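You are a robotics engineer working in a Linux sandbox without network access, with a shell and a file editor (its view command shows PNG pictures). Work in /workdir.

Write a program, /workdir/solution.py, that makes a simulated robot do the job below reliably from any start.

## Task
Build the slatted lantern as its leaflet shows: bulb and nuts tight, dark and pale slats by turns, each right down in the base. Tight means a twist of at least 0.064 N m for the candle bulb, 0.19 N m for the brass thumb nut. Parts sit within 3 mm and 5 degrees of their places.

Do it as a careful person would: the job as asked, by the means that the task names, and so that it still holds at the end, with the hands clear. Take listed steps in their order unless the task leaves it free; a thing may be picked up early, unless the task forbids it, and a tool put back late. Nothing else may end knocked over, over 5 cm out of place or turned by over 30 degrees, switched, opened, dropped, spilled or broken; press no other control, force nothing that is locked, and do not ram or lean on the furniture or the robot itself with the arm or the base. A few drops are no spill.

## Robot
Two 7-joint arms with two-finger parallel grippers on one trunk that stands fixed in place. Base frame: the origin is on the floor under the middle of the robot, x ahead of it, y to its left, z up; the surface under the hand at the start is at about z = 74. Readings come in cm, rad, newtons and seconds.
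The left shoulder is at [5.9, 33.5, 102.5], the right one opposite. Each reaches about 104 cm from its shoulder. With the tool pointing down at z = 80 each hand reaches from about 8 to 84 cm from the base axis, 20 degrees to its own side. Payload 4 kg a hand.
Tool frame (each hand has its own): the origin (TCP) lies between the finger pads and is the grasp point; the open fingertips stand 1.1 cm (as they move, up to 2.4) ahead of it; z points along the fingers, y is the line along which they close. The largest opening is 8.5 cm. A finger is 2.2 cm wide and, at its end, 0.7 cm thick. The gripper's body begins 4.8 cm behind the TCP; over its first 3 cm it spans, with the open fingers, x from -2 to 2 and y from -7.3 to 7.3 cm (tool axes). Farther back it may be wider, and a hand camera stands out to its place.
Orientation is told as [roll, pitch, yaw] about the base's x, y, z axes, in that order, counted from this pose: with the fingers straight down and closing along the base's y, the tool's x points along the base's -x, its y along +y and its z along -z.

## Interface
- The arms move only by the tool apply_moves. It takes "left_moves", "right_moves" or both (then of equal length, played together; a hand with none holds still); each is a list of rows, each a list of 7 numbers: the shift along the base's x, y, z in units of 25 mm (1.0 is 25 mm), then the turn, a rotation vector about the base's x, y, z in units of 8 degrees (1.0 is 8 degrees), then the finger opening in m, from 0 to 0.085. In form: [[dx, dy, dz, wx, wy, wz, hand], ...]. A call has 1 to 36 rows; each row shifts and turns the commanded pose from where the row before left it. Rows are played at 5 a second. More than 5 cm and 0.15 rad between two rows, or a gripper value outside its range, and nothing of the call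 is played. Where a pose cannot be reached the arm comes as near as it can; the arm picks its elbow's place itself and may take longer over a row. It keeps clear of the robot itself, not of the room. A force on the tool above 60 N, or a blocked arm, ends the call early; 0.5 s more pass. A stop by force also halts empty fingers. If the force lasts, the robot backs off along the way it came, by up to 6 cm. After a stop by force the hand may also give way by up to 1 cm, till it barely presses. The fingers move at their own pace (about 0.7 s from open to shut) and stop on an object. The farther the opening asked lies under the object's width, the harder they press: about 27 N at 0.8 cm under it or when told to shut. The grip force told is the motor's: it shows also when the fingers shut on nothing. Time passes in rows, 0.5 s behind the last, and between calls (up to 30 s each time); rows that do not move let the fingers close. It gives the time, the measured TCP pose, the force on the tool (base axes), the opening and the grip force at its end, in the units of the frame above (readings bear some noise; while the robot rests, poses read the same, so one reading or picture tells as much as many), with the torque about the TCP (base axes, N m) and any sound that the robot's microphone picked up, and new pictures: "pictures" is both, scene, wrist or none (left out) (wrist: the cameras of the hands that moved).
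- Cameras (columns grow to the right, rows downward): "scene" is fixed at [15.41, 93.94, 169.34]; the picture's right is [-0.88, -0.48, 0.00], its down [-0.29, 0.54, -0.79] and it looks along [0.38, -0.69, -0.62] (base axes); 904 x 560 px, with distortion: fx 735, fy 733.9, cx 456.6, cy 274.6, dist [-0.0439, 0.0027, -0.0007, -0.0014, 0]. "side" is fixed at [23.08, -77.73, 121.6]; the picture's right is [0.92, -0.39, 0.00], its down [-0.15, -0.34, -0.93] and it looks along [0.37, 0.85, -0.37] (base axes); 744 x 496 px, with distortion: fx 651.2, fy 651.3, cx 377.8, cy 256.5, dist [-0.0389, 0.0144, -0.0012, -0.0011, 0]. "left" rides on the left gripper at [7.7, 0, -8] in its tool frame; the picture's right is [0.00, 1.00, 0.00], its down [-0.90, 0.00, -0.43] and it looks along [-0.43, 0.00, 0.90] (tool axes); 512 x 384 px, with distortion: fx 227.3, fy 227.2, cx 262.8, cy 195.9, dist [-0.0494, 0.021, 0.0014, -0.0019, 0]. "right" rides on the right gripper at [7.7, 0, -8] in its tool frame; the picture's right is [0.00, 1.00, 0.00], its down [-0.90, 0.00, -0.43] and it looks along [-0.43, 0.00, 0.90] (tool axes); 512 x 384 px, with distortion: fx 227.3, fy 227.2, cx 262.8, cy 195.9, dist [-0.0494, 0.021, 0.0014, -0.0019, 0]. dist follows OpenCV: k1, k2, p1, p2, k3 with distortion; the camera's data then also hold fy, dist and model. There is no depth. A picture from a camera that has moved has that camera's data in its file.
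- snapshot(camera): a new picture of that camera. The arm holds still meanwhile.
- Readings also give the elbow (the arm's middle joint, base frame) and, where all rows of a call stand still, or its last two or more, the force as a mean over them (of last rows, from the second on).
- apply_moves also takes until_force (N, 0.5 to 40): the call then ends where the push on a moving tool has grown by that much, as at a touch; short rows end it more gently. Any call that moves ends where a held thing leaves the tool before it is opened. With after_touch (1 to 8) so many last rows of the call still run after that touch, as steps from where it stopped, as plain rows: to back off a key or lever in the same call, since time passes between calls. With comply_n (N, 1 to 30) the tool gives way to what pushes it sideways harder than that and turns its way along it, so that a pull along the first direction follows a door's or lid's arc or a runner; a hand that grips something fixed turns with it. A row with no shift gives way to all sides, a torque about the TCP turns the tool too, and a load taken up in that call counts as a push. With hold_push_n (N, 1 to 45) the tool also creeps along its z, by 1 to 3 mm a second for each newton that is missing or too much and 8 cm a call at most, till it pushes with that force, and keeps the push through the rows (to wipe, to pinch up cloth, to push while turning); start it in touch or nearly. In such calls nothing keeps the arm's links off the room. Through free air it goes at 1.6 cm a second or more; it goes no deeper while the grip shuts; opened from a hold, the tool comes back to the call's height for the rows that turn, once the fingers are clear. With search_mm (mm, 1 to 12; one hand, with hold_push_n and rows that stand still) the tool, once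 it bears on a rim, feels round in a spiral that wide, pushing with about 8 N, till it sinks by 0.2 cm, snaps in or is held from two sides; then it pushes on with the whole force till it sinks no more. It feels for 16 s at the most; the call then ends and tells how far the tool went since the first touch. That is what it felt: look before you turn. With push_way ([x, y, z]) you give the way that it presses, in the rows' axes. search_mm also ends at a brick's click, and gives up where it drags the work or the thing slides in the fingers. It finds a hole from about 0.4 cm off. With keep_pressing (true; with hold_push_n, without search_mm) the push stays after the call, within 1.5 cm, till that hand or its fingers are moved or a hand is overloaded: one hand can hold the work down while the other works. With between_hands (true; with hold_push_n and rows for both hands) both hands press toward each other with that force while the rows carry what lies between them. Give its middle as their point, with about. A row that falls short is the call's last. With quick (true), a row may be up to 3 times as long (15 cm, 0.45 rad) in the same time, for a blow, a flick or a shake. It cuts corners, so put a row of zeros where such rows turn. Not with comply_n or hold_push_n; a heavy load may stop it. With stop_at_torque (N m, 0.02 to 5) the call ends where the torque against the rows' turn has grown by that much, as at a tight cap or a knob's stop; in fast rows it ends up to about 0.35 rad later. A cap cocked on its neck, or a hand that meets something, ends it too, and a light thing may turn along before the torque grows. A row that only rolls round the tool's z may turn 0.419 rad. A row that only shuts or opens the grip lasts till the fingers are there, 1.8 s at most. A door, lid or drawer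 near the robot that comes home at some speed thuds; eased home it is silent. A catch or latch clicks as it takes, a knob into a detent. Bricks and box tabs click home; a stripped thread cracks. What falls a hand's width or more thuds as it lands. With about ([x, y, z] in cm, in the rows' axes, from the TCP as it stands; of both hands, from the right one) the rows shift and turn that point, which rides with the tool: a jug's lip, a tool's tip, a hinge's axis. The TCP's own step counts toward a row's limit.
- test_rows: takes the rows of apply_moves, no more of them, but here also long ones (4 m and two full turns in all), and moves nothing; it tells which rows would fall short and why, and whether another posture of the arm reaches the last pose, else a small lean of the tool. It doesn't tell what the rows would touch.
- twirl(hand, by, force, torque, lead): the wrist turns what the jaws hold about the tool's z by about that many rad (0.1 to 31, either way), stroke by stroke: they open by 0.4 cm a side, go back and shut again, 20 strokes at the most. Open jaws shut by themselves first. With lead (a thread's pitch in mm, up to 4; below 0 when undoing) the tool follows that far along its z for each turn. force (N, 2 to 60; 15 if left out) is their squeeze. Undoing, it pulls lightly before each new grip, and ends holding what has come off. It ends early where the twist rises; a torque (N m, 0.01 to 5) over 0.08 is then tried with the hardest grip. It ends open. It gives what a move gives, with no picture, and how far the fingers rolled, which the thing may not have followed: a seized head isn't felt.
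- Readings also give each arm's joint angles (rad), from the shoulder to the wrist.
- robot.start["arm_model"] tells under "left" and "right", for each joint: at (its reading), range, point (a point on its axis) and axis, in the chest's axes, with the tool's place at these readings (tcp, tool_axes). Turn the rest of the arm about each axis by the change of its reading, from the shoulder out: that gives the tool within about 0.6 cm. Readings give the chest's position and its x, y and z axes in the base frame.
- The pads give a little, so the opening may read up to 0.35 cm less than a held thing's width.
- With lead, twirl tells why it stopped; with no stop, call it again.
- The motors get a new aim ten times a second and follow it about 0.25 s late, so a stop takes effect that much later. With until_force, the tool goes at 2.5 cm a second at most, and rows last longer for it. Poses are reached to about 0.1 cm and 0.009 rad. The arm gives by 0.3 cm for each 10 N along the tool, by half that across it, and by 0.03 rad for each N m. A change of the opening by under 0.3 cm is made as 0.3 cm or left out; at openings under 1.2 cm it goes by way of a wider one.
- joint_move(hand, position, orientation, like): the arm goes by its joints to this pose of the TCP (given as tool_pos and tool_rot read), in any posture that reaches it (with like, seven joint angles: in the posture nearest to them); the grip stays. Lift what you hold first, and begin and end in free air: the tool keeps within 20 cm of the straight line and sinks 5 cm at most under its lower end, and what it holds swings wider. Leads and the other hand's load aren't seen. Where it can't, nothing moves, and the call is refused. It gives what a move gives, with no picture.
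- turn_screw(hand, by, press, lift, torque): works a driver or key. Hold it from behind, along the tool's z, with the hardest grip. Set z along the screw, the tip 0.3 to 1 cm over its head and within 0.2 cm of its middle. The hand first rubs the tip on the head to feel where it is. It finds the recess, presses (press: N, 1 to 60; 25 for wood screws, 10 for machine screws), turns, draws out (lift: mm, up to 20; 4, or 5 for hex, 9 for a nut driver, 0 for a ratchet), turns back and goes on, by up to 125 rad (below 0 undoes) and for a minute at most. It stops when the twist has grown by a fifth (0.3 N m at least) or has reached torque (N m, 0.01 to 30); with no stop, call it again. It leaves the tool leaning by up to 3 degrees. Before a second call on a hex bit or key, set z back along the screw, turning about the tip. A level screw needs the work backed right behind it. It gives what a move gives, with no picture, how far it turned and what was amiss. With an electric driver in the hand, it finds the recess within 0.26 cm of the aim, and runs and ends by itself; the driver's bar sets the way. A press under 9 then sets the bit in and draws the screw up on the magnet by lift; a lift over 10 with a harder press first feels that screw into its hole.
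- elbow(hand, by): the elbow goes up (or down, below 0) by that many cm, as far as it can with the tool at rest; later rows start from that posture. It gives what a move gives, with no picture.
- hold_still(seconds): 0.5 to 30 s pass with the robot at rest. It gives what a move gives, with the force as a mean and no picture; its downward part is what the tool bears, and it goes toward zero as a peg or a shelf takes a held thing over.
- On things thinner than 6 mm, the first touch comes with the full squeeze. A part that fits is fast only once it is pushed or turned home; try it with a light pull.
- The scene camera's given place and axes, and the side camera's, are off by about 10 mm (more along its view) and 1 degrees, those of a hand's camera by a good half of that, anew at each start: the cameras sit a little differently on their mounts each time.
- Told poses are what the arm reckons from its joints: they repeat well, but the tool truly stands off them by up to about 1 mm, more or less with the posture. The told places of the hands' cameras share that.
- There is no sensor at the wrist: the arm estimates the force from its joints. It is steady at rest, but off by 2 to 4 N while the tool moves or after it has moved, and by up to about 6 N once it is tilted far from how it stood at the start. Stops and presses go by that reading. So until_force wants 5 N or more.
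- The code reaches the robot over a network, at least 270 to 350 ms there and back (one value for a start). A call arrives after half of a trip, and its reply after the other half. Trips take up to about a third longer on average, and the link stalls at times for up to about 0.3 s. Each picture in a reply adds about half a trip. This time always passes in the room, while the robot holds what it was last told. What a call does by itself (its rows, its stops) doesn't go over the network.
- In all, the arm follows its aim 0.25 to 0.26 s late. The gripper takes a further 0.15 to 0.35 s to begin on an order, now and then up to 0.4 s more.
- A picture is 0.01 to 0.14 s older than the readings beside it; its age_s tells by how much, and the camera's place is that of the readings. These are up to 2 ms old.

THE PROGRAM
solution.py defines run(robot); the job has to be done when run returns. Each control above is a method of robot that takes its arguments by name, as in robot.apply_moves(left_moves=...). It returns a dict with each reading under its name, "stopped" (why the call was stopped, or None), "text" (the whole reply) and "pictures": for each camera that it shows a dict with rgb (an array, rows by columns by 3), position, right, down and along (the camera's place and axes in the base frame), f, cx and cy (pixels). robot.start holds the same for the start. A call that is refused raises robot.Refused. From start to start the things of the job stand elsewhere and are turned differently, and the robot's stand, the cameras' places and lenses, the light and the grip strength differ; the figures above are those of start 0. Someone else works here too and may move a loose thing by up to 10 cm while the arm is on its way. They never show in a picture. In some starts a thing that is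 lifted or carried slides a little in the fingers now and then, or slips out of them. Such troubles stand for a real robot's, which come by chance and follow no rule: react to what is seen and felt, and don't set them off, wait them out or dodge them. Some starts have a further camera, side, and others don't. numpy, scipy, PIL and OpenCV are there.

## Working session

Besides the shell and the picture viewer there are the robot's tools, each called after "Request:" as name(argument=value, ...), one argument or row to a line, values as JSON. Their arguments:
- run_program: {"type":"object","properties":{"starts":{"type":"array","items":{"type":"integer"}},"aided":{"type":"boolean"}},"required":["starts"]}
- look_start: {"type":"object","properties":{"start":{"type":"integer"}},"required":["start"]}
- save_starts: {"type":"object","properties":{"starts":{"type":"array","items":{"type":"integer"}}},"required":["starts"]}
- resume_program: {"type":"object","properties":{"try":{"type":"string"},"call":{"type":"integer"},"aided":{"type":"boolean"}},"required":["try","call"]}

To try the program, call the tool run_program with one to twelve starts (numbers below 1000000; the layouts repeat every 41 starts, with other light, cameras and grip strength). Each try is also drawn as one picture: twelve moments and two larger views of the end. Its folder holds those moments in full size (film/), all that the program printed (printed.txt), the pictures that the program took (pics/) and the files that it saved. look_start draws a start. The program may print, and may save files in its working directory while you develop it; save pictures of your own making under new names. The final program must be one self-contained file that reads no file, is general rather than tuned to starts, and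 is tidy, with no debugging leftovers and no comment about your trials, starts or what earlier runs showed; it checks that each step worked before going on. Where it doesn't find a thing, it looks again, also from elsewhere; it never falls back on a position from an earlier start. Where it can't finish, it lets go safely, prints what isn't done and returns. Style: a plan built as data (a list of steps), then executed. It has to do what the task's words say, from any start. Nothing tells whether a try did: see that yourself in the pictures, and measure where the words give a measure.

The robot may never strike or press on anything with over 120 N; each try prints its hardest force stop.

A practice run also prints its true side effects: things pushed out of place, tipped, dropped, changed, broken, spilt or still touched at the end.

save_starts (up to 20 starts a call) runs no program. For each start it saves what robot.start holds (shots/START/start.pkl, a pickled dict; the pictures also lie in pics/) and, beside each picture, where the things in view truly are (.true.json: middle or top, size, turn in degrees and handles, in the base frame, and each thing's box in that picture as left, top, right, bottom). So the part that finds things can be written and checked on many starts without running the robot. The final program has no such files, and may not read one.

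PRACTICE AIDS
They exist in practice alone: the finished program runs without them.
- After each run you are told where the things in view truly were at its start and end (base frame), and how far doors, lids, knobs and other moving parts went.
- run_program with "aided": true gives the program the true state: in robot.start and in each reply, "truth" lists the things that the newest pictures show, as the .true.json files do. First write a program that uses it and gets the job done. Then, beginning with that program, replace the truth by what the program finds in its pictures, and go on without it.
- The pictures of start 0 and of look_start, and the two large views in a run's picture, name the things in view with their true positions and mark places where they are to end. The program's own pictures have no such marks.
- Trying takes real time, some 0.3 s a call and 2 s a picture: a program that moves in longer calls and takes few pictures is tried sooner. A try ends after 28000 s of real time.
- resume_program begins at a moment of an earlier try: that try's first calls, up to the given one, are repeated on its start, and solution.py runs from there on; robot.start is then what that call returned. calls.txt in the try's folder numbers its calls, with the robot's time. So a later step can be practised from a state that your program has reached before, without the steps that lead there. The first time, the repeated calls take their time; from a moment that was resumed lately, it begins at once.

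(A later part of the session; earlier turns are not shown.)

Request:
run_program(
  starts=[166,179,89,90],
)

```text
start 166: the program ran to its end; ended at 2189 s after 883 calls; force stops 0; side effects: none; picture: runs/022_start166/film.png
truly, at the start (base frame, cm): brass collar middle [51.8, 38.6, 75.9], turned 6.0 degrees; opal shade middle [58.3, 18.8, 80.7], turned -147.0 degrees; top frame middle [72.5, 38.0, 76.9], turned -90.0 degrees; corner sleeve middle [58.5, 45.0, 81.7], turned -90.0 degrees; corner sleeve middle [58.5, 39.5, 81.7], turned -90.0 degrees; corner sleeve middle [58.5, 34.0, 81.7], turned -90.0 degrees; corner sleeve middle [58.5, 28.5, 81.7], turned -90.0 degrees; dark slat middle [56.0, -16.3, 84.4], turned 0.0 degrees; pale slat middle [65.0, -21.3, 84.4], turned 0.0 degrees; dark slat middle [56.0, -26.3, 84.4], turned 0.0 degrees; pale slat middle [56.0, -21.3, 84.4], turned 0.0 degrees; dark slat middle [65.0, -31.3, 84.4], turned 0.0 degrees; pale slat middle [65.0, -16.3, 84.4], turned 0.0 degrees; dark slat middle [65.0, -26.3, 84.4], turned 0.0 degrees; pale slat middle [56.0, -31.3, 84.4], turned 0.0 degrees; candle bulb middle [65.7, -10.8, 77.0], turned 173.0 degrees
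truly, at the end (base frame, cm): brass collar middle [67.0, 5.9, 78.3], turned -25.0 degrees; opal shade middle [66.9, 5.9, 83.4], turned -147.0 degrees; top frame middle [67.0, 6.0, 91.1], turned 179.0 degrees; corner sleeve middle [61.0, 0.3, 84.1], turned -136.0 degrees; corner sleeve middle [61.3, 11.9, 84.1], turned -99.0 degrees; corner sleeve middle [72.7, 0.1, 84.1], turned -123.0 degrees; corner sleeve middle [72.9, 11.8, 84.1], turned -111.0 degrees; dark slat middle [72.8, 4.0, 85.0], turned -91.0 degrees; pale slat middle [65.2, 11.8, 85.0], turned -1.0 degrees; dark slat middle [65.0, 0.2, 85.0], turned 0.0 degrees; pale slat middle [68.8, 0.2, 85.0], turned 0.0 degrees; dark slat middle [61.2, 8.0, 85.0], turned 90.0 degrees; pale slat middle [72.8, 7.9, 85.0], turned 89.0 degrees; dark slat middle [69.0, 11.8, 85.0], turned 0.0 degrees; pale slat middle [61.2, 4.2, 85.0], turned 90.0 degrees; candle bulb middle [67.0, 6.0, 83.0], turned 26.0 degrees
dark slat into the right side: the dark slat is not where it was
The lantern is built.
END call 883 t=2188.6 real 5332 pics 273

start 179: the program ran to its end; ended at 1882 s after 660 calls; force stops 0; side effects: none; picture: runs/022_start179/film.png
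truly, at the start (base frame, cm): brass collar middle [72.9, 19.2, 75.9], turned 87.0 degrees; opal shade middle [51.9, 13.7, 80.7], turned -4.0 degrees; top frame middle [72.5, 33.0, 76.9], turned -90.0 degrees; corner sleeve middle [58.5, 40.0, 81.7], turned -90.0 degrees; corner sleeve middle [58.5, 34.5, 81.7], turned -90.0 degrees; corner sleeve middle [58.5, 29.0, 81.7], turned -90.0 degrees; corner sleeve middle [58.5, 23.5, 81.7], turned -90.0 degrees; dark slat middle [56.0, -21.3, 84.4], turned 0.0 degrees; pale slat middle [65.0, -26.3, 84.4], turned 0.0 degrees; dark slat middle [56.0, -31.3, 84.4], turned 0.0 degrees; pale slat middle [56.0, -26.3, 84.4], turned 0.0 degrees; dark slat middle [65.0, -36.3, 84.4], turned 0.0 degrees; pale slat middle [65.0, -21.3, 84.4], turned 0.0 degrees; dark slat middle [65.0, -31.3, 84.4], turned 0.0 degrees; pale slat middle [56.0, -36.3, 84.4], turned 0.0 degrees; candle bulb middle [61.5, -13.5, 79.8], turned -90.0 degrees
truly, at the end (base frame, cm): brass collar middle [66.9, 0.9, 78.3], turned 57.0 degrees; opal shade middle [66.9, 0.9, 83.4], turned -4.0 degrees; top frame middle [67.0, 1.0, 91.1], turned -90.0 degrees; corner sleeve middle [61.2, -4.8, 84.1], turned -106.0 degrees; corner sleeve middle [61.2, 6.8, 84.1], turned -103.0 degrees; corner sleeve middle [72.8, -4.8, 84.1], turned -120.0 degrees; corner sleeve middle [72.8, 6.7, 84.1], turned -90.0 degrees; dark slat middle [56.0, -21.2, 84.4], turned 0.0 degrees; pale slat middle [65.0, -26.2, 84.4], turned 0.0 degrees; dark slat middle [56.0, -31.2, 84.4], turned 0.0 degrees; pale slat middle [56.0, -26.2, 84.4], turned 0.0 degrees; dark slat middle [65.0, -36.2, 84.4], turned 0.0 degrees; pale slat middle [65.0, -21.2, 84.4], turned 0.0 degrees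; dark slat middle [65.0, -31.2, 84.4], turned 0.0 degrees; pale slat middle [56.0, -36.2, 84.4], turned 0.0 degrees; candle bulb middle [66.9, 1.0, 83.0], turned -75.0 degrees
nut onto the near right rod: the thumb nut is not where it was
nut onto the near right rod: the thumb nut is not where it was
nut onto the near right rod: the thumb nut is not where it was
nut onto the near right rod: the thumb nut is not where it was
nut onto the near right rod: the thumb nut is not where it was
nut onto the near right rod: the thumb nut is not where it was
nut onto the near right rod: the thumb nut is not where it was
nut onto the near right rod: the thumb nut is not where it was
Not done: nut onto the near right rod; screw the near right nut tight; dark slat into the far side; dark slat into the left side; dark slat into the right side;
END call 660 t=1882.2 real 3999 pics 243

start 89: the program ran to its end; ended at 1983 s after 794 calls; force stops 0; side effects: none; picture: runs/022_start89/film.png
truly, at the start (base frame, cm): brass collar middle [76.0, 17.0, 75.9], turned -90.0 degrees; opal shade middle [68.3, 16.8, 80.7], turned -25.0 degrees; top frame middle [72.5, 33.0, 76.9], turned -90.0 degrees; corner sleeve middle [58.5, 40.0, 81.7], turned -90.0 degrees; corner sleeve middle [58.5, 34.5, 81.7], turned -90.0 degrees; corner sleeve middle [58.5, 29.0, 81.7], turned -90.0 degrees; corner sleeve middle [58.5, 23.5, 81.7], turned -90.0 degrees; dark slat middle [56.0, -21.3, 84.4], turned 0.0 degrees; pale slat middle [65.0, -26.3, 84.4], turned 0.0 degrees; dark slat middle [56.0, -31.3, 84.4], turned 0.0 degrees; pale slat middle [56.0, -26.3, 84.4], turned 0.0 degrees; dark slat middle [65.0, -36.3, 84.4], turned 0.0 degrees; pale slat middle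 [65.0, -21.3, 84.4], turned 0.0 degrees; dark slat middle [65.0, -31.3, 84.4], turned 0.0 degrees; pale slat middle [56.0, -36.3, 84.4], turned 0.0 degrees; candle bulb middle [59.2, -9.4, 77.0], turned -176.0 degrees
truly, at the end (base frame, cm): brass collar middle [67.0, 1.0, 78.3], turned -135.0 degrees; opal shade middle [67.0, 0.9, 83.4], turned -38.0 degrees; top frame middle [67.0, 1.1, 91.1], turned -90.0 degrees; corner sleeve middle [61.2, -4.7, 84.1], turned -106.0 degrees; corner sleeve middle [61.3, 6.9, 84.1], turned -104.0 degrees; corner sleeve middle [72.8, -4.8, 84.1], turned -127.0 degrees; corner sleeve middle [72.9, 6.8, 84.1], turned -91.0 degrees; dark slat middle [72.8, -0.9, 85.0], turned -90.0 degrees; pale slat middle [68.8, -4.8, 85.0], turned 0.0 degrees; dark slat middle [69.0, 6.8, 85.0], turned 0.0 degrees; pale slat middle [65.2, 6.8, 85.0], turned 0.0 degrees; dark slat middle [61.2, 3.0, 85.0], turned 90.0 degrees; pale slat middle [72.8, 2.9, 85.0], turned 90.0 degrees; dark slat middle [65.0, -4.7, 85.0], turned 0.0 degrees; pale slat middle [61.2, -0.8, 85.0], turned 90.0 degrees; candle bulb middle [67.0, 1.0, 83.0], turned -63.0 degrees
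sleeve onto the far right rod: the left arm stopped: stopped in row 4 (left hand): the held thing left the tool; the commanded pose is now the measured one
The lantern is built.
END call 794 t=1983.1 real 4399 pics 246

start 90: the program ran to its end; ended at 2287 s after 935 calls; force stops 0; side effects: none; picture: runs/022_start90/film.png
truly, at the start (base frame, cm): brass collar middle [71.7, 19.6, 75.9], turned -10.0 degrees; opal shade middle [51.5, 35.5, 80.7], turned 33.0 degrees; top frame middle [72.5, 33.0, 76.9], turned -90.0 degrees; corner sleeve middle [58.5, 40.0, 81.7], turned -90.0 degrees; corner sleeve middle [58.5, 34.5, 81.7], turned -90.0 degrees; corner sleeve middle [58.5, 29.0, 81.7], turned -90.0 degrees; corner sleeve middle [58.5, 23.5, 81.7], turned -90.0 degrees; dark slat middle [56.0, -21.3, 84.4], turned 0.0 degrees; pale slat middle [65.0, -26.3, 84.4], turned 0.0 degrees; dark slat middle [56.0, -31.3, 84.4], turned 0.0 degrees; pale slat middle [56.0, -26.3, 84.4], turned 0.0 degrees; dark slat middle [65.0, -36.3, 84.4], turned 0.0 degrees; pale slat middle [65.0, -21.3, 84.4], turned 0.0 degrees; dark slat middle [65.0, -31.3, 84.4], turned 0.0 degrees; pale slat middle [56.0, -36.3, 84.4], turned 0.0 degrees; candle bulb middle [65.5, -14.3, 77.0], turned 95.0 degrees
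truly, at the end (base frame, cm): brass collar middle [67.1, 0.9, 78.3], turned -55.0 degrees; opal shade middle [67.2, 0.9, 83.4], turned 18.0 degrees; top frame middle [67.0, 1.0, 91.1], turned -90.0 degrees; corner sleeve middle [61.3, -4.8, 84.1], turned -110.0 degrees; corner sleeve middle [61.2, 6.8, 84.1], turned -101.0 degrees; corner sleeve middle [72.9, -4.8, 84.1], turned -119.0 degrees; corner sleeve middle [72.9, 6.8, 84.1], turned -97.0 degrees; dark slat middle [72.8, -0.9, 85.0], turned -90.0 degrees; pale slat middle [68.9, -4.8, 85.0], turned 0.0 degrees; dark slat middle [65.1, -4.8, 85.0], turned 0.0 degrees; pale slat middle [65.2, 6.8, 85.0], turned 0.0 degrees; dark slat middle [61.2, 2.9, 85.0], turned 90.0 degrees; pale slat middle [72.9, 2.9, 85.0], turned 90.0 degrees; dark slat middle [69.0, 6.8, 85.0], turned 180.0 degrees; pale slat middle [61.3, -0.9, 85.0], turned 90.0 degrees; candle bulb middle [67.1, 1.0, 83.0], turned 41.0 degrees
sleeve onto the near left rod: the left arm stopped: stopped in row 5 (left hand): the held thing left the tool; the commanded pose is now the measured one
dark slat into the left side: the right arm stopped: stopped in row 7 (right hand): the held thing left the tool; the commanded pose is now the measured one
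pale slat into the right side: the right arm stopped: stopped in row 4 (right hand): the held thing left the tool; the commanded pose is now the measured one
The lantern is built.
END call 935 t=2286.4 real 5110 pics 309
```

```bash
cd /workdir/dev; ./lg 022_start179 16 | cut -c1-220 | head -90; sed -n 1,16p /workdir/runs/022_start179/log.txt | cut -c1-200
```

```text
STEP 16 call 447 t=1206.4 real 2824: nut onto the near right rod
 pick 447 left [45.81 18.58 76.41] yaw 30 lean 59 open 4.2 cost 1.01
 sight 450 l nut: [47.17 19.36 75.7] ax [-0.5 -0.3] hd -0.0 moved [0. 0. 0.] 0.0deg merit 0.00 seen 0.00
 sight 452 l nut: [47.3 19.34 75.73] ax [-0.5 -0.2] hd -0.0 moved [0.12 -0.02 0.03] 0.0deg merit 0.09 seen 1.00
nut onto the near right rod: the nut is not where it was
 RECOVER 452
 survey lantern [66.88 0.98 77.59] ax [0. 0.] hd -0.0
 pick 478 left [45.83 18.55 76.4] yaw 30 lean 59 open 4.2 cost 1.01
 sight 480 l nut: [47.19 19.34 75.7] ax [-0.4 -0.2] hd -0.0 moved [0. 0. 0.] 0.0deg merit 0.00 seen 0.00
 sight 482 l nut: [47.22 19.41 75.72] ax [-0.4 -0.3] hd -0.0 moved [0.03 0.08 0.02] 0.0deg merit 0.09 seen 1.00
nut onto the near right rod: the nut is not where it was
 RECOVER 482
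 survey lantern [66.88 0.98 77.59] ax [0. 0.] hd -0.0
 pick 507 left [45.84 18.57 76.4] yaw 30 lean 60 open 4.2 cost 1.01
 sight 509 l nut: [47.2 19.35 75.7] ax [-0.5 -0.1] hd -0.0 moved [0. 0. 0.] 0.0deg merit 0.00 seen 0.00
 sight 511 l nut: [47.27 19.36 75.72] ax [-0.5 -0.1] hd -0.0 moved [0.08 0. 0.02] 0.0deg merit 0.09 seen 1.00
nut onto the near right rod: the nut is not where it was
 RECOVER 511
 survey lantern [66.88 0.98 77.59] ax [0. 0.] hd -0.0
 pick 536 left [45.84 18.57 76.4] yaw 30 lean 60 open 4.2 cost 1.01
 sight 538 l nut: [47.2 19.36 75.7] ax [-0.5 -0.1] hd -0.0 moved [0. 0. 0.] 0.0deg merit 0.00 seen 0.00
 sight 540 l nut: [47.31 19.4 75.73] ax [-0.5 -0.1] hd -0.0 moved [0.12 0.04 0.03] 0.0deg merit 0.08 seen 1.00
nut onto the near right rod: the nut is not where it was
 RECOVER 540
 survey lantern [66.88 0.98 77.59] ax [0. 0.] hd -0.0
 pick 566 left [45.83 18.55 76.41] yaw 30 lean 59 open 4.2 cost 1.01
 sight 568 l nut: [47.19 19.34 75.7] ax [-0.5 -0.1] hd -0.0 moved [0. 0. 0.] 0.0deg merit 0.00 seen 0.00
 sight 570 l nut: [47.23 19.37 75.72] ax [-0.6 -0.1] hd -0.0 moved [0.04 0.03 0.02] 0.0deg merit 0.09 seen 1.00
nut onto the near right rod: the nut is not where it was
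 RECOVER 570
 survey lantern [66.88 0.98 77.59] ax [0. 0.] hd -0.0
 pick 595 left [45.84 18.57 76.41] yaw 30 lean 59 open 4.2 cost 1.01
 sight 597 l nut: [47.2 19.36 75.7] ax [-0.6 0.] hd -0.0 moved [0. 0. 0.] 0.0deg merit 0.00 seen 0.00
 sight 599 l nut: [47.26 19.35 75.72] ax [-0.6 0.] hd -0.0 moved [0.06 -0.01 0.02] 0.0deg merit 0.09 seen 1.00
nut onto the near right rod: the nut is not where it was
 RECOVER 599
 survey lantern [66.88 0.98 77.59] ax [0. 0.] hd -0.0
 pick 624 left [45.83 18.57 76.41] yaw 30 lean 59 open 4.2 cost 1.01
 sight 626 l nut: [47.19 19.36 75.7] ax [-0.7 0.1] hd -0.0 moved [0. 0. 0.] 0.0deg merit 0.00 seen 0.00
 sight 628 l nut: [47.3 19.37 75.73] ax [-0.7 0.1] hd -0.0 moved [0.11 0.01 0.02] 0.0deg merit 0.08 seen 1.00
nut onto the near right rod: the nut is not where it was
 RECOVER 628
 survey lantern [66.88 0.98 77.59] ax [0. 0.] hd -0.0
 pick 654 left [45.83 18.56 76.41] yaw 30 lean 59 open 4.2 cost 1.01
 sight 656 l nut: [47.18 19.35 75.71] ax [-0.7 -0.] hd -0.0 moved [0. 0. 0.] 0.0deg merit 0.00 seen 0.00
 sight 658 l nut: [47.25 19.35 75.72] ax [-0.7 -0.] hd -0.0 moved [0.06 -0. 0.02] 0.0deg merit 0.08 seen 1.00
nut onto the near right rod: the nut is not where it was
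STEP 17 call 658 t=1876.0 real 3994: let go
STEP 18 call 658 t=1876.0 real 3994: hands clear
Not done: nut onto the near right rod; screw the near right nut tight; dark slat into the far side; dark slat into the left side; dark slat into the right side; dark slat into the near side;
END call 660 t=1882.2 real 3999 pics 243
STEP 0 call 0 t=0.0 real 0: find the parts
    survey cpu 33 lantern [66.88  0.98 77.59] ax [0. 0.] tilt 0.0 hd -0.0
      top frame [72.4  32.94 76.45] ax [ 0.1 -0.1] tilt 0.2 hd -0.0 0.77
      opal shade [51.82 13.68 75.19] ax [0. 0.] tilt 0.0 hd 0.0 0.81
      brass collar [72.8  19.14 75.19] ax [0. 0.] tilt 0.0 hd 0.0 0.84
      candle bulb [ 61.38 -13.55  75.53] ax [0.1 0.3] tilt 0.3 hd 0.0 0.78
      thumb nut [ 71.76 -17.33  75.19] ax [0. 0.] tilt 0.0 hd 0.0 0.77
      thumb nut [51.   28.05 75.19] ax [0. 0.] tilt 0.0 hd 0.0 0.77
      thumb nut [50.32 -6.76 74.42] ax [-34.8   2.1] tilt 34.8 hd -99.6 0.71
      thumb nut [47.17 19.36 75.7 ] ax [-0.5 -0.3] tilt 179.5 hd -0.0 0.66
      bulb holder [ 61.36 -13.51  75.25] ax [0.1 0.5] tilt 0.5 hd -0.2 0.49
STEP 1 call 21 t=31.1 real 111: collar over the socket
    pick 21 left [72.54 18.99 77.51] yaw 30 lean 15 held [-0.31  0.    2.32] yaw 0 lean 15 open 7.46 cost 0.31
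    sight 23 l brass collar: [72.82 19.17 75.19] ax [ 0. -0.] tilt 0.0 hd 0.0 moved [ 0.02  0.03 -0.  ] 0.0deg merit 0.83 agr 0.83 seen 1.00 cpu 0.1
    sight 25 l brass collar: [72.91 19.22 75.19] ax [ 0.3 -0.2] tilt 0.4 hd 0.0 moved [0.08 0.05 0.01] 0.4deg merit 0.80 agr 0.80 seen 1.00 cpu 0.1
    sight 31 l brass collar: [66.93  0.94 95.09] ax [2.6 0.2] tilt 2.7 hd -0.3 moved [ 0.   -0.08 -0.09] 2.6deg merit 0.31 agr 0.63 seen 1.00 cpu 0.1
```

View /workdir/runs/022_start179/film.png

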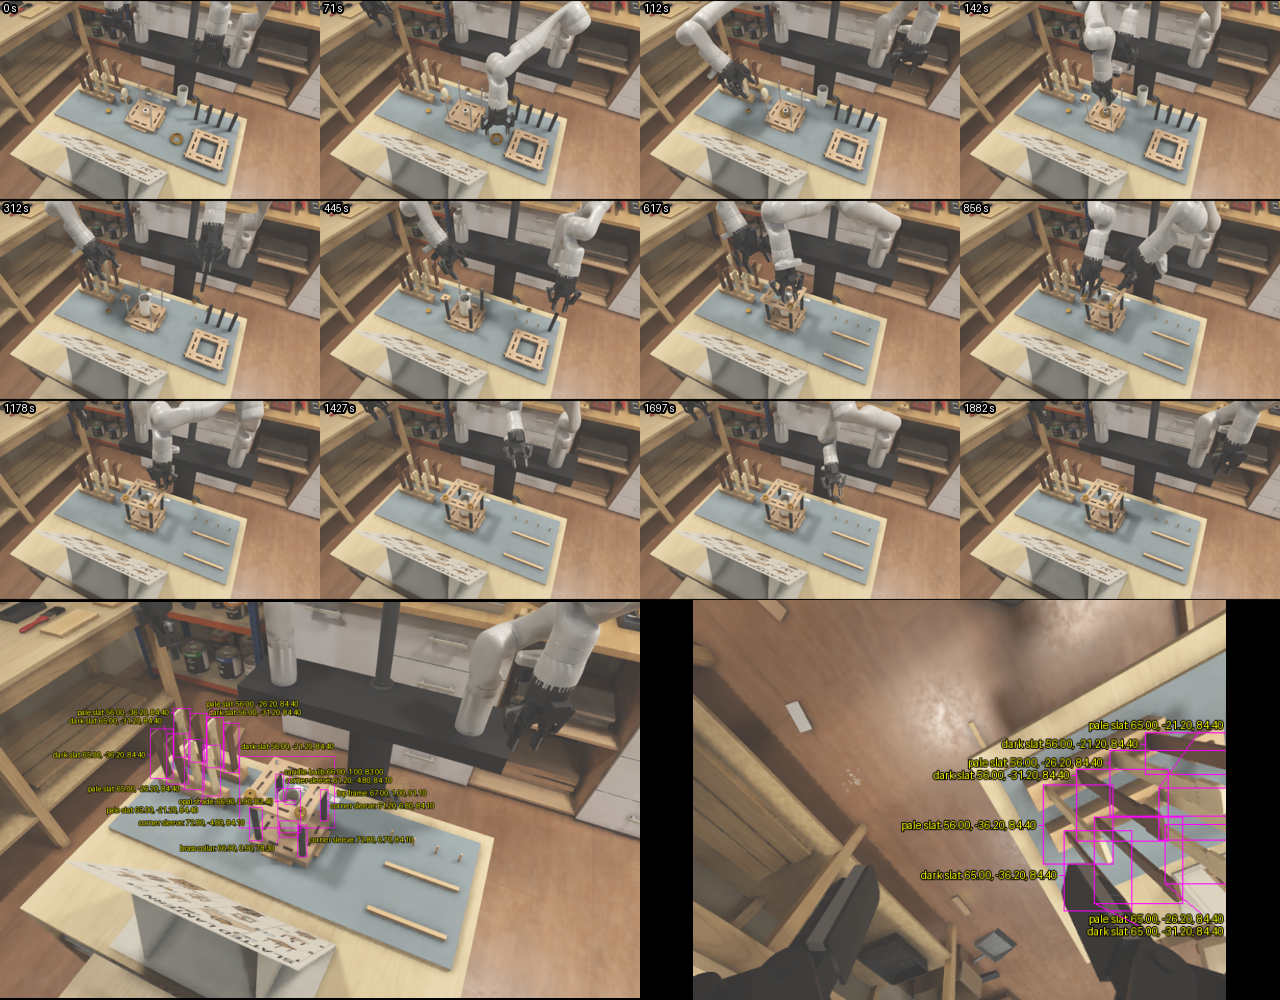

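```bash
cd /workdir/dev; cat rs.py; grep -n "class Body" -A75 src/e_view.py; grep -E "sight (452|482)" /workdir/runs/022_start179/log.txt; W=150 S=500 C=2 python rs.py 022_start179:452 022_start179:482
```

```text
# replay of a sight call: python rs.py RUN CALL
exec(open('/workdir/dev/off.py').read())
_d=open('/workdir/dev/dbg.py').read()
exec(_d[_d.index("def pdesc"):_d.index("def extra")]); exec(_d[_d.index("KINDS_ ="):_d.index("class Pk")]); exec(_d[_d.index("def load_cell"):_d.index("def wrapf")])
class Replay:
    def __init__(s,run,pic):
        s.files=sorted(glob.glob(f'/workdir/runs/{run}/pics/*.png'),key=lambda f:int(os.path.basename(f).split('_')[0])); s.files=[f for f in s.files if not os.path.basename(f).startswith('000')]; s.pic=pic; s.shown=[]
    def snapshot(s,camera):
        f=s.files[s.pic]; s.pic+=1; assert camera in f,(f,camera); s.shown.append(f)
        d=json.load(open(f.replace('.png','.json'))); d['rgb']=np.array(Image.open(f).convert('RGB')); return {'pictures':{camera:d}}
def load_sight(run,n):
    r=Replay(run,0); d=load_sight_raw(run,n,r); r.pic=d['pic']; return d
def load_sight_raw(run,n,r):
    class U(pickle.Unpickler):
        def persistent_load(s,p): return KINDS_[p[1]] if p[0]=='kind' else r
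    raw=U(open(f'/workdir/runs/{run}/sight_{n:03d}.pkl','rb')).load(); seen={}
    def mk(o):
        if isinstance(o,dict) and '__cls' in o:
            if id(o) not in seen:
                c=globals()[o['__cls']]; x=seen[id(o)]=c.__new__(c); x.__dict__.update({k:mk(v) for k,v in o.items() if k!='__cls'})
            return seen[id(o)]
        return type(o)(mk(v) for v in o) if type(o) in (list,tuple) else o
    out={k:mk(v) for k,v in raw.items()}; b=out['cell'].bench
    if b is not None and 'stands' not in b.__dict__: b.stands, b.surroundings = b.surroundings[2:], b.surroundings[:2]
    return out
def replay(run,n):
    d=load_sight(run,n); c=d['cell']; arms=[a for a in c.arms if a.side in d['arms']]; was=d['part'].place
    body=c.sight(d['part'],arms,*d['args'],**d['kw']); return c,d['part'],body,was
def sights(run): return sorted(int(f[-7:-4]) for f in glob.glob(f'/workdir/runs/{run}/sight_*.pkl'))
def prev(run,n): return max(k for k in sights(run) if k<n)
if __name__=='__main__':
    ims=[]
    for a in sys.argv[1:]:
        run,n=a.split(':'); c,part,body,was=replay(run,prev(run,int(n)))
        print(a,part.kind.name,pdesc(part.place),'merit %.2f agr %.2f seen %.2f'%(body.merit(),body.agreement,body.seen),c.robot.shown)
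        for v in body.views:
            W=int(os.environ.get('W',512)); c0=v.project(carry(part.place,(0,0,float(os.environ.get('H',part.kind.height/2))))) if W<512 else v.size/2
            lo=np.round(c0-(W/2,W*3/8)).astype(int); S=int(os.environ.get('S',512)); z=S/W
            im=Image.fromarray(v.rgb).crop((*lo,lo[0]+W,lo[1]+W*3//4)).resize((S,S*3//4),Image.BICUBIC); dr=ImageDraw.Draw(im); t=Trace(part.kind,part.place,v,body.solids)
            if len(t.points):
                for p in (t.laid(part.place)[1]+.5-lo)*z: dr.rectangle([p[0]-.5,p[1]-.5,p[0]+.5,p[1]+.5],fill=(255,0,0))
            dr.text((3,3),a,fill=(255,255,0)); ims.append(im)
    sheet(ims,'rs.png',int(os.environ.get('C',2)))
169:class Body:
170-    """A thing to be fitted. The slack is how far it may shift and turn in the pivot's frame."""
171-    kind: Kind
172-    place: np.ndarray
173-    views: list
174-    solids: list                            # what may hide it
175-    slack: tuple = FIXED
176-    pivot: np.ndarray = None
177-    agreement: float = 0.0                  # the share of the expected edges that is there
178-    seen: float = 0.0                       # how many whole outlines the pictures ought to show
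179-
180-    def merit(self):
181-        share = colour_share(self.kind, self.place, self.views, self.solids)
182-        return self.agreement * min(1, self.seen + 0.4) * min(1, 0.2 + 2 * share)
183-
184-    def is_there(self):
185-        return self.agreement > 0.55 or self.merit() > POOR_MERIT
186-
187-
188-def fit(bodies, rigs=(), reaches=(3, 2, 1.5, 1.5)):
189-    """Moves things, and the cameras of each rig alike, till the things' edges lie on the pictures'.
190-
191-    A rig is a pair of views and their slack. Each thing may look a little larger or smaller than its model."""
192-    found = [(n, trace) for n, body in enumerate(bodies) for trace in traces(body.kind, body.place, body.views, body.solids)]
193-    pivots = [pose(carry(b.place, b.kind.height / 2 * Z)) if b.pivot is None else b.pivot for b in bodies]
194-    slacks = [(*b.slack, 0.06 / np.ptp(b.kind.skin(), axis=0).max()) for b in bodies] + [(*slack, 1) for _, slack in rigs]
195-    prior = np.diag(1 / np.square(np.ravel(slacks)))
196-    change, moves = np.zeros(len(prior)), [np.eye(4)] * (len(bodies) + len(rigs))
197-    first = {thing: thing.place for thing in [*bodies, *(view for views, _ in rigs for view in views)]}
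198-
199-    def levers(frame, points, pull):
200-        pull = pull @ frame[:3, :3]
201-        return np.hstack([pull, np.cross(carry(inverse(frame), points), pull)])
202-
203-    for reach in reaches if found else ():
204-        slopes, offsets, weights, owners = [], [], [], []
205-        for n, trace in found:
206-            points, pixels, normals = trace.laid(bodies[n].place)
207-            offset, sure = trace.match(pixels, normals, reach)
208-            pull = ((trace.view.project(points + 0.01 * np.eye(3)[:, None]) - pixels) * normals).sum(2).T / 0.01
209-            slope = np.zeros((len(points), len(moves), 7))
210-            slope[:, n, :6] = levers(shifted(pivots[n], pivots[n][:3, :3] @ moves[n][:3, 3]), points, pull)
211-            slope[:, n, 6] = ((points - carry(bodies[n].place, bodies[n].kind.height / 2 * Z)) * pull).sum(1)
212-            for m, (views, _) in enumerate(rigs, len(bodies)):
213-                slope[:, m, :6] = -levers(trace.view.place, points, pull) * (trace.view in views)
214-            for column, values in zip((slopes, offsets, weights, owners),
215-                                      (slope.reshape(len(points), -1), offset, sure * trace.weight, np.full(len(points), n))):
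216-                column.append(values)
217-        slopes, offsets, weights, owners = (np.concatenate(column) for column in (slopes, offsets, weights, owners))
218-        step = np.zeros(len(change))
219-        for scale in np.array([1, 0.6, 0.4, 0.35]) * reach:
220-            trust = weights / (1 + ((offsets - slopes @ step) / scale) ** 2) ** 2
221-            step = np.linalg.solve(slopes.T @ (slopes * trust[:, None]) + prior, slopes.T @ (trust * offsets) - prior @ change)
222-        change = change + step
223-        change[6::7] = 0
224-        moves = [pose(c[:3], turn(c[3:6])) for c in change.reshape(-1, 7)]
225-        hits = weights * np.exp(-((offsets - slopes @ step) / 0.9) ** 2)
226-        for n, body in enumerate(bodies):
227-            body.place = pivots[n] @ moves[n] @ inverse(pivots[n]) @ first[body]
228-            body.agreement = hits[owners == n].sum() / (sum(t.weight.sum() for m, t in found if m == n) + 3)
229-            body.seen = sum(t.weight.sum() / t.whole for m, t in found if m == n)
230-        for (views, _), move in zip(rigs, moves[len(bodies):]):
231-            for view in views:
232-                view.place = first[view] @ move
233-
234-
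235-def refit(body, shifts, swings=((0, 0, 0),)):
236-    """Fits a thing that has most likely stayed, but may have moved by one of some shifts and swings in its pivot's frame."""
237-    pivot, rough = pose(carry(body.place, body.kind.height / 2 * Z)) if body.pivot is None else body.pivot, []
238-    shifts = shifts @ pivot[:3, :3].T
239-    for swing in swings:
240-        place = turned(body.place, pivot[:3, :3] @ swing, pivot[:3, 3])
241-        scores = scan(body.kind, place, shifts, body.views, body.solids) - np.linalg.norm(shifts * (0.06, 0.06, 0.015), axis=1)
242-        rough.append((scores.max(), shifted(place, shifts[scores.argmax()])))
243-    rival = replace(body, place=max(rough, key=lambda item: item[0])[1])
244-    for each in body, rival:
    sight 452 l thumb nut: [47.3  19.34 75.73] ax [-0.5 -0.2] tilt 179.5 hd -0.0 moved [ 0.12 -0.02  0.03] 0.0deg merit 0.09 agr 0.46 seen 1.00 cpu 0.1
    sight 482 l thumb nut: [47.22 19.41 75.72] ax [-0.4 -0.3] tilt 179.5 hd -0.0 moved [0.03 0.08 0.02] 0.0deg merit 0.09 agr 0.44 seen 1.00 cpu 0.1
022_start179:452 thumb nut [47.3  19.34 75.73] ax [-0.5 -0.2] tilt 179.5 hd -0.0 merit 0.09 agr 0.46 seen 1.00 ['/workdir/runs/022_start179/pics/499_left.png']
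022_start179:482 thumb nut [47.22 19.41 75.72] ax [-0.4 -0.3] tilt 179.5 hd -0.0 merit 0.09 agr 0.44 seen 1.00 ['/workdir/runs/022_start179/pics/530_left.png']
```

View /workdir/v/rs.png

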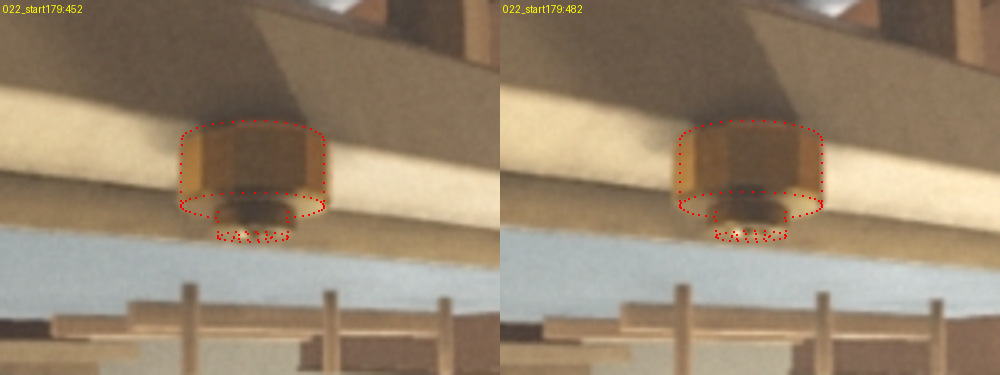

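```bash
cd /workdir/dev; sed -n 1,168p src/e_view.py; sed -n 244,252p src/e_view.py
```

```text
# ----------------------------------------------------------------------------------------------
# Pictures, and fitting the known shapes to their edges
# ----------------------------------------------------------------------------------------------

POOR_MERIT, FAIR_MERIT, GOOD_MERIT = 0.25, 0.36, 0.55
FIXED = (1e-3,) * 3 + (1e-5,) * 3
TONE_MIX = np.array([[0.33, 0.34, 0.33], [0.9, -0.9, 0], [0.45, 0.45, -0.9]], np.float32)
SHADE_MIX = np.array([[0.33, 0.34, 0.33], [1, 0, -1], [-0.5, 1, -0.5]], np.float32)


def remembered(method):
    """Keeps a method's results for as long as its object lives."""
    def recall(self, *key):
        if (method, key) not in self.known:
            self.known[method, key] = method(self, *key)
        return self.known[method, key]
    return recall


class View:
    """A picture, the pose of its camera, and the solids that stood in front of it."""

    def __init__(self, picture, lens_error=np.eye(4), screens=()):
        self.rgb, self.screens = np.ascontiguousarray(picture["rgb"]), list(screens)
        self.focal = np.array([picture["f"], picture.get("fy", picture["f"])], float)
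        self.centre = np.array([picture["cx"], picture["cy"]], float)
        self.distortion = np.array(picture.get("dist", np.zeros(5)), float)
        axes = np.column_stack([picture["right"], picture["down"], picture["along"]])
        self.told = pose(picture["position"], Rotation.from_matrix(axes).as_matrix())
        self.place = self.told @ lens_error
        self.size = np.array(self.rgb.shape[1::-1])
        self.tones = cv2.GaussianBlur(self.rgb.astype(np.float32) @ TONE_MIX.T, (0, 0), 0.6)
        across, down = (cv2.Sobel(self.tones, -1, *order) / 8 for order in ((1, 0), (0, 1)))
        energy = (across ** 2 + down ** 2).sum(2)
        self.grain = 1.0 + math.sqrt(np.percentile(energy, 40))
        lean = np.dstack([(across ** 2 - down ** 2).sum(2), 2 * (across * down).sum(2)])
        self.edges = cv2.GaussianBlur(lean / (energy + (2.5 * self.grain) ** 2)[..., None], (0, 0), 0.7)
        self.white, self.known = np.full(3, 150.0), {}

    @property
    def eye(self):
        return self.place[:3, 3]

    def project(self, points):
        local = (points - self.eye) @ self.place[:3, :3]
        depth = np.maximum(local[..., 2], 1e-3)
        x, y = np.clip(local[..., 0] / depth, -2, 2), np.clip(local[..., 1] / depth, -2, 2)
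        k1, k2, p1, p2, k3 = self.distortion
        r2 = x * x + y * y
        scale = 1 + r2 * (k1 + r2 * (k2 + r2 * k3)) * (r2 < 3) + 2 * (p1 * y + p2 * x)
        return np.stack([x * scale + p2 * r2, y * scale + p1 * r2], -1) * self.focal + self.centre

    def rays(self, pixels):
        flat = cv2.undistortPoints(((pixels - self.centre) / self.focal).reshape(-1, 1, 2), np.eye(3), self.distortion)
        return unit(np.column_stack([flat[:, 0], np.ones(len(flat))]) @ self.place[:3, :3].T)

    def sees(self, points, solids=(), screened=True):
        pixels = self.project(points)
        seen = ((pixels > 4) & (pixels < self.size - 5)).all(1)
        if not seen.any():
            return seen
        ways = unit(points - self.eye)
        middle = unit(ways[seen].mean(0))
        spread = math.acos(min((ways[seen] @ middle).min(), 1))
        for solid in [*self.screens, *solids] if screened else solids:
            to_solid = solid.place[:3, 3] - self.eye
            far, size = length(to_solid), length(solid.half)
            if far < size or math.acos(np.clip(to_solid @ middle / far, -1, 1)) < spread + math.asin(size / far):
                seen &= ~solid.blocks(self.eye, points)
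        return seen

    @cached_property
    def clear(self):
        """1 where the picture is not taken up by the robot itself, else 0."""
        columns, rows = np.meshgrid(*(np.arange(2, n, 4.0) - 0.5 for n in self.size))
        points = self.eye + 100 * self.rays(np.dstack([columns, rows]))
        hidden = np.any([solid.blocks(self.eye, points, -0.15) for solid in self.screens] + [points[:, 0] * 0], 0)
        return cv2.resize(1 - hidden.reshape(rows.shape).astype(np.float32), tuple(self.size))

    @cached_property
    def shades(self):
        """Each pixel's colour against the mat's."""
        return np.log((cv2.GaussianBlur(self.rgb.astype(np.float32), (0, 0), 0.8) + 8) / (self.white + 8)) @ SHADE_MIX.T

    @remembered
    def likeness(self, colour):
        """How well each pixel agrees with a colour, beside whether it counts."""
        low, high = np.transpose(colour)
        outside = np.maximum(np.maximum(low - self.shades, self.shades - high), 0) / (0.12, 0.035, 0.008)
        return np.dstack([np.exp(-(outside ** 2).sum(2)) * self.clear, self.clear]).astype(np.float32)


def sample(image, pixels):
    """An image's values at some pixels."""
    flat = pixels.reshape(-1, 2).astype(np.float32)
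    table = np.resize(flat, (len(flat) // 1000 + 1, 1000, 2))
    values = cv2.remap(image, table, None, cv2.INTER_LINEAR, borderMode=cv2.BORDER_CONSTANT)
    return values.reshape(-1, *image.shape[2:])[:len(flat)].reshape(*pixels.shape[:-1], *image.shape[2:])


class Trace:
    """The edges of a thing that a view ought to show, as points in the thing's frame."""

    def __init__(self, kind, place, view, solids, pixels_apart=3.0):
        self.view = view
        eye = carry(inverse(place), view.eye)
        spacing = pixels_apart * length(eye - kind.height / 2 * Z) / view.focal[0]
        pieces = []
        for piece in [*kind.solids, *kind.holes]:
            points, along, inward, contour = piece.outline(eye, spacing)
            hole = piece.half[2] == 0
            keep = contour if hole else np.ones(len(points), bool)
            for other in kind.solids:
                if other is not piece:
                    keep = keep & ~other.blocks(eye, points) & (hole | (other.distance(points) > 0.01))
            foreshortened = np.linalg.norm(np.cross(along, unit(points - eye)), axis=1)
            darker = contour & (kind.colour in (BLACK, DARK) or hole and kind is not COLLAR)
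            pieces.append(np.column_stack([kind.tapered(points), along, inward, np.where(contour, 1, 0.3) * foreshortened, darker])[keep])
        pieces = np.vstack(pieces)
        self.whole = pieces[:, 9].sum()
        pieces = pieces[view.sees(carry(place, pieces[:, :3]), solids, kind is not FINGERS)]
        self.points, self.along, self.inward = pieces[:, :3], pieces[:, 3:6], pieces[:, 6:9]
        self.weight, self.darker = pieces[:, 9], pieces[:, 10] > 0

    def laid(self, place):
        """The edge points in the room and in the picture, and the edges' outward normals in the picture."""
        points = carry(place, self.points)
        pixels, ahead, inside = self.view.project(points + 0.01 * np.stack([0 * points, self.along, self.inward]) @ place[:3, :3].T)
        normals = unit(ahead - pixels)[:, ::-1] * (1, -1)
        return points, pixels, normals * np.where(((inside - pixels) * normals).sum(1) > 0, -1, 1)[:, None]

    def match(self, pixels, normals, reach):
        """How far the nearest fitting edge lies along each normal, and how sure that is."""
        steps = np.arange(-reach - 1, reach + 1.01, 0.5)
        beside = normals[:, None, None, ::-1] * (1, -1) * np.array([-1.2, 0, 1.2])[:, None]
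        tones = sample(self.view.tones, pixels[:, None, None] + steps[:, None, None] * normals[:, None, None] + beside).mean(2)
        slope = tones[:, 2:] - tones[:, :-2]
        strength = np.linalg.norm(slope, axis=2) * np.where(self.darker[:, None] & (slope[..., 0] < 0), 0.25, 1)
        before, here, after = strength[:, :-2], strength[:, 1:-1], strength[:, 2:]
        appeal = np.sqrt(here) * ((here >= before) & (here > after)) * np.exp(-0.7 * (steps[2:-2] / reach) ** 2)
        pick = np.arange(len(pixels)), appeal.argmax(1)
        before, here, after = before[pick], here[pick], after[pick]
        offset = steps[2:-2][pick[1]] + 0.25 * np.clip((after - before) / np.maximum(2 * here - before - after, 1e-6), -1, 1)
        return offset, (appeal[pick] > 0) * here ** 4 / (here ** 4 + (2 * self.view.grain) ** 4)


def traces(kind, place, views, solids, pixels_apart=3.0):
    middle = carry(place, [kind.height / 2 * Z])
    near = [view for view in views if (np.abs(view.project(middle) - view.size / 2) < view.size * 0.9).all()]
    return [t for t in (Trace(kind, place, view, solids, pixels_apart) for view in near) if len(t.points) >= 4]


def scan(kind, place, shifts, views, solids):
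    """How well the pictures' edges agree with a thing at each of some shifts from a pose."""
    total, weight = np.zeros(len(shifts)), 6.0
    for trace in traces(kind, place, views, solids, 5.0):
        some = slice(None, None, len(trace.points) // 50 + 1)
        points, _, normals = (values[some] for values in trace.laid(place))
        wanted = np.column_stack([normals[:, 0] ** 2 - normals[:, 1] ** 2, 2 * normals[:, 0] * normals[:, 1]])
        found = sample(trace.view.edges, trace.view.project(points + shifts[:, None]))
        total += np.maximum((found * wanted).sum(2), -0.2) @ trace.weight[some]
        weight += trace.weight[some].sum()
    return total / weight


@dataclass(eq=False)
    for each in body, rival:
        fit([each], reaches=(5, 3, 2, 1.5))
    return rival if rival.merit() > 1.05 * body.merit() + 0.02 else body


def grid(x, y, z, step):
    """Shifts up to a bound along each axis."""
    return np.array(list(product(*(np.arange(-bound, bound + step / 2, step) for bound in (x, y, z)))))
```

```bash
cd /workdir/dev; grep -h -B1 "not where it was" /workdir/runs/0{17,18,19,20,21,22}_*/log.txt | grep sight | sed -E 's/ax .*moved/moved/' | cut -c1-150 | sort | uniq | head -40; cat t58.py; python t58.py 22; for s in 166 89 90; do echo == $s; grep -E "^STEP" /workdir/runs/022_start$s/log.txt | awk '{printf "%s:%s ", $2, $4}'; echo; done
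```

```text
    sight 26 l brass collar: [51.47 28.47 75.08] moved [ 0.16 -0.02  0.  ] 0.0deg merit 0.06 agr 0.09 seen 1.00 cpu 0.1
    sight 287 l thumb nut: [54.07 11.9  75.19] moved [ 0.07 -0.09  0.  ] 0.0deg merit 0.01 agr 0.05 seen 1.00 cpu 0.1
    sight 314 l thumb nut: [54.07 11.9  75.19] moved [0. 0. 0.] 0.0deg merit 0.00 agr 0.00 seen 1.00 cpu 0.1
    sight 333 r thumb nut: [52.89  1.92 75.31] moved [-1.11  0.01 -0.  ] 0.0deg merit 0.03 agr 0.14 seen 1.00 cpu 0.1
    sight 355 r dark slat: [ 64.99 -36.4   75.56] moved [-0.   -0.02 -0.  ] 0.1deg merit 0.16 agr 0.20 seen 0.82 cpu 0.1
    sight 372 r dark slat: [ 65.56 -37.03  75.58] moved [ 0.45 -0.65  0.  ] 0.3deg merit 0.23 agr 0.23 seen 0.82 cpu 0.1
    sight 452 l thumb nut: [47.3  19.34 75.73] moved [ 0.12 -0.02  0.03] 0.0deg merit 0.09 agr 0.46 seen 1.00 cpu 0.1
    sight 482 l thumb nut: [47.22 19.41 75.72] moved [0.03 0.08 0.02] 0.0deg merit 0.09 agr 0.44 seen 1.00 cpu 0.1
    sight 511 l thumb nut: [47.27 19.36 75.72] moved [0.08 0.   0.02] 0.0deg merit 0.09 agr 0.44 seen 1.00 cpu 0.1
    sight 540 l thumb nut: [47.31 19.4  75.73] moved [0.12 0.04 0.03] 0.0deg merit 0.08 agr 0.39 seen 1.00 cpu 0.1
    sight 570 l thumb nut: [47.23 19.37 75.72] moved [0.04 0.03 0.02] 0.0deg merit 0.09 agr 0.45 seen 1.00 cpu 0.1
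    sight 599 l thumb nut: [47.26 19.35 75.72] moved [ 0.06 -0.01  0.02] 0.0deg merit 0.09 agr 0.43 seen 1.00 cpu 0.1
    sight 628 l thumb nut: [47.3  19.37 75.73] moved [0.11 0.01 0.02] 0.0deg merit 0.08 agr 0.41 seen 1.00 cpu 0.1
    sight 652 r dark slat: [ 56.01 -26.18  75.61] moved [0.06 0.03 0.  ] 0.6deg merit 0.23 agr 0.23 seen 0.82 cpu 0.1
    sight 658 l thumb nut: [47.25 19.35 75.72] moved [ 0.06 -0.    0.02] 0.0deg merit 0.08 agr 0.41 seen 1.00 cpu 0.1
# insertion statistics
import re,glob,collections,sys
S=collections.defaultdict(list)
for f in sorted(glob.glob('/workdir/runs/0[12]*/log.txt')):
    run=f.split('/')[-2]
    if int(run[:3])<int(sys.argv[1]): continue
    L=open(f).read().split('\nSTEP ')
    mv={}
    for l in open(f.replace('log.txt','moves.txt')):
        if 'search_mm' in l: mv[int(l.split()[0])]=l
    for blk in L[1:]:
        title=blk.split('\n')[0].split(': ')[1]; kind=title.split()[0] if 'slat' not in title else 'slat'
        lines=blk.split('\n'); ev=[]
        for i,l in enumerate(lines):
            m=re.match(r'\s+lower (\d+) short (\S+) miss \[(.*?)\] f \[(.*?)\] op (\S+) ?(TOUCH)?',l)
            if m:
                n=int(m[1]); mm=[float(x) for x in m[3].split()]
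                ev.append(('S' if n-1 in mv else '')+f'{float(m[2]):.2f}'+(f'({mm[0]:.2f},{mm[1]:.2f})' if kind in sys.argv else ''))
            elif 'RECOVER' in l and ev: ev.append('|')
        if ev: S[kind].append((run,title,ev))
for k,v in S.items():
    print(k,len(v),'first try',sum(len(e)==1 for _,_,e in v))
    for run,t,e in v:
        if len(e)>1: print('    ',run,t,' '.join(e)[:200])
collar 4 first try 2
     022_start89 collar over the socket 3.05 2.40 1.92 S-0.04
     022_start90 collar over the socket 3.12 3.08 S0.01
bulb 4 first try 4
shade 4 first try 4
sleeve 16 first try 10
     022_start166 sleeve onto the far left rod 14.10 S0.07
     022_start166 sleeve onto the far right rod 14.05 S0.07
     022_start166 sleeve onto the near left rod 14.09 S0.05
     022_start166 sleeve onto the near right rod 14.00 S0.16
     022_start179 sleeve onto the near right rod 14.14 S0.04
     022_start90 sleeve onto the far left rod 14.19 S0.24
frame 4 first try 1
     022_start166 frame onto the rods 1.04 S-0.02
     022_start179 frame onto the rods 1.08 S-0.02
     022_start90 frame onto the rods 1.06 S0.25
nut 15 first try 10
     022_start166 nut onto the far right rod 0.31 0.05
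     022_start166 nut onto the near right rod 0.09 0.21 0.08
     022_start179 nut onto the far right rod 0.47 0.28 S0.03
     022_start90 nut onto the far right rod 0.33 0.23 S-0.33 0.08
     022_start90 nut onto the near left rod 0.20 0.23 S0.44 0.59 S0.18
slat 24 first try 22
     022_start166 dark slat into the near side 1.55 1.57 1.53 1.40 0.20
     022_start166 pale slat into the right side 1.27 1.34 0.24
== 166
0:0 1:21 2:45 3:80 4:86 5:112 6:139 7:170 8:197 9:226 10:250 11:272 12:333 13:365 14:442 15:463 16:496 17:563 18:597 19:624 20:650 21:704 22:761 23:784 24:807 25:850 26:881 
== 89
0:0 1:21 2:62 3:114 4:130 5:153 6:176 7:236 8:259 9:286 10:313 11:338 12:392 13:417 14:471 15:495 16:527 17:549 18:579 19:609 20:634 21:658 22:683 23:712 24:738 25:763 26:792 
== 90
0:0 1:21 2:57 3:126 4:132 5:155 6:181 7:204 8:259 9:280 10:309 11:337 12:397 13:452 14:503 15:550 16:580 17:603 18:634 19:661 20:739 21:763 22:788 23:818 24:844 25:901 26:933 
```

```bash
cd /workdir/dev; ./lg 022_start166 16 17 | cut -c1-200 | head -70
```

```text
STEP 16 call 496 t=1253.0 real 3179: nut onto the near right rod
 pick 496 left [46.32 16.48 76.48] yaw 30 lean 59 open 4.2 cost 1.03
 sight 500 l nut: [47.67 17.26 75.76] ax [-1.2 -0.3] hd -0.0 moved [0. 0. 0.] 0.0deg merit 0.00 seen 0.00
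 sight 502 l nut: [47.39 17.09 75.76] ax [-1.2 -0.1] hd -12.0 moved [-0.29 -0.18 -0.] 12.0deg merit 0.28 seen 1.00
 sight 508 l nut: [63.55 22.48 96.44] ax [-43.9 -46.1] hd -43.9 moved [-0.18 -0.16 -0.04] 2.0deg merit 0.61 seen 1.00
 watch 509 [53.32 22.18 86.81] yaw 0 lean 35
 sight 512 lr nut: [63.44 22.49 77.59] ax [-44.7 -45.2] hd -44.8 moved [0.03 0.03 -0.24] 3.3deg merit 0.62 seen 1.87 | top frame off [-0.01 -0.01 0.] -0.1
 steer 513 x1 miss [0.02 0.05 -0.04] ax [0.18 -0.16] tool [64.29 23.29 79.71] yaw 45 lean 30
 lower 514 short 0.09 miss [0.04 0.03] f [0.7 1.9 3.4] op 2.44 
 sight 516 lr nut: [63.68 22.67 76.47] ax [-44.7 -45.3] hd -44.7 moved [-0.03 -0.02 -0.03] 0.1deg merit 0.53 seen 1.87 | top frame off [-0.01 -0.02 0.] -0.1
 pick 518 left [62.13 21.88 78.47] yaw 47 lean 22 open 4.2 cost 0.31
 sight 521 l nut: [63.53 22.82 76.47] ax [-44.7 -45.2] hd -44.8 moved [-0.15 0.15 -0.] 0.0deg merit 0.62 seen 1.00
 sight 523 l nut: [63.51 22.88 76.47] ax [-44.7 -45.2] hd -44.7 moved [-0.02 0.06 0.] 0.0deg merit 0.72 seen 1.00
 sight 530 l nut: [54.98 6.96 96.36] ax [-89.6 -0.3] hd -89.7 moved [0.01 0.02 0.02] 0.6deg merit 0.16 seen 1.00
 watch 530 [45. -44.16 103.04] yaw -30 lean 1
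 sight 533 lr nut: [54.89 7.06 78.02] ax [-88.6 -0.8] hd -89.2 moved [0.02 0.07 0.09] 0.7deg merit 0.84 seen 1.00 | top frame off [0. 0. 0.] 0.0
 steer 535 x2 miss [-0.04 0.01 -0.02] ax [0.02 -0.82] tool [53.3 6.31 79.92] yaw -2 lean 21
 lower 536 short 0.21 miss [0.02 0.09] f [0.3 2.7 0.7] op 2.44 TOUCH
 sight 538 lr nut: [54.93 7.04 76.6] ax [-88.6 -1.3] hd -88.7 moved [-0.05 -0.01 -0.03] 0.7deg merit 0.80 seen 1.00 | top frame off [0. 0. 0.] 0.0
 pick 540 right [52.31 6.98 77.76] yaw -179 lean 46 open 4.2 cost 1.05
 sight 543 r nut: [54.85 6.85 76.6] ax [-88.6 -1.3] hd -88.7 moved [-0.07 -0.18 0.] 0.1deg merit 0.63 seen 1.00
 sight 545 r nut: [54.83 6.76 76.6] ax [-88.5 -1.3] hd -88.7 moved [-0.02 -0.1 -0.] 0.1deg merit 0.56 seen 1.00
 sight 551 r nut: [61.14 0.31 95.2] ax [-0.3 -0.4] hd 0.0 moved [0.01 0.05 -0.05] 0.5deg merit 0.16 seen 1.00
 watch 552 [63.05 7.2 104.7] yaw -105 lean 20
 sight 555 lr nut: [61.33 0.17 92.85] ax [-0.8 -0.4] hd -0.4 moved [0.26 -0.1 -0.04] 0.7deg merit 0.36 seen 1.74 | top frame off [0.01 0.03 0.01] -0.5
 steer 556 x1 miss [0. 0.04 -0.01] ax [-0.78 -0.44] tool [59.8 -0.03 95.65] yaw 15 lean 45
 lower 557 short 0.08 miss [-0.02 0.02] f [-1.2 -3.1 4.6] op 2.36 
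 sight 559 lr nut: [61.15 0.17 92.16] ax [-0.5 -0.4] hd -0.4 moved [0.03 -0.01 -0.01] 0.4deg merit 0.33 seen 1.63 | top frame off [0.02 0.02 0.01] -0.5
 sight 563 lr nut: [61.09 0.2 92.17] ax [0.2 0.2] hd -0.4 moved [-0.05 0.03 0.07] 0.3deg merit 0.61 seen 1.86 | top frame off [0.01 0.02 0.01] -0.6
STEP 17 call 563 t=1447.6 real 3603: screw the near right nut tight
```

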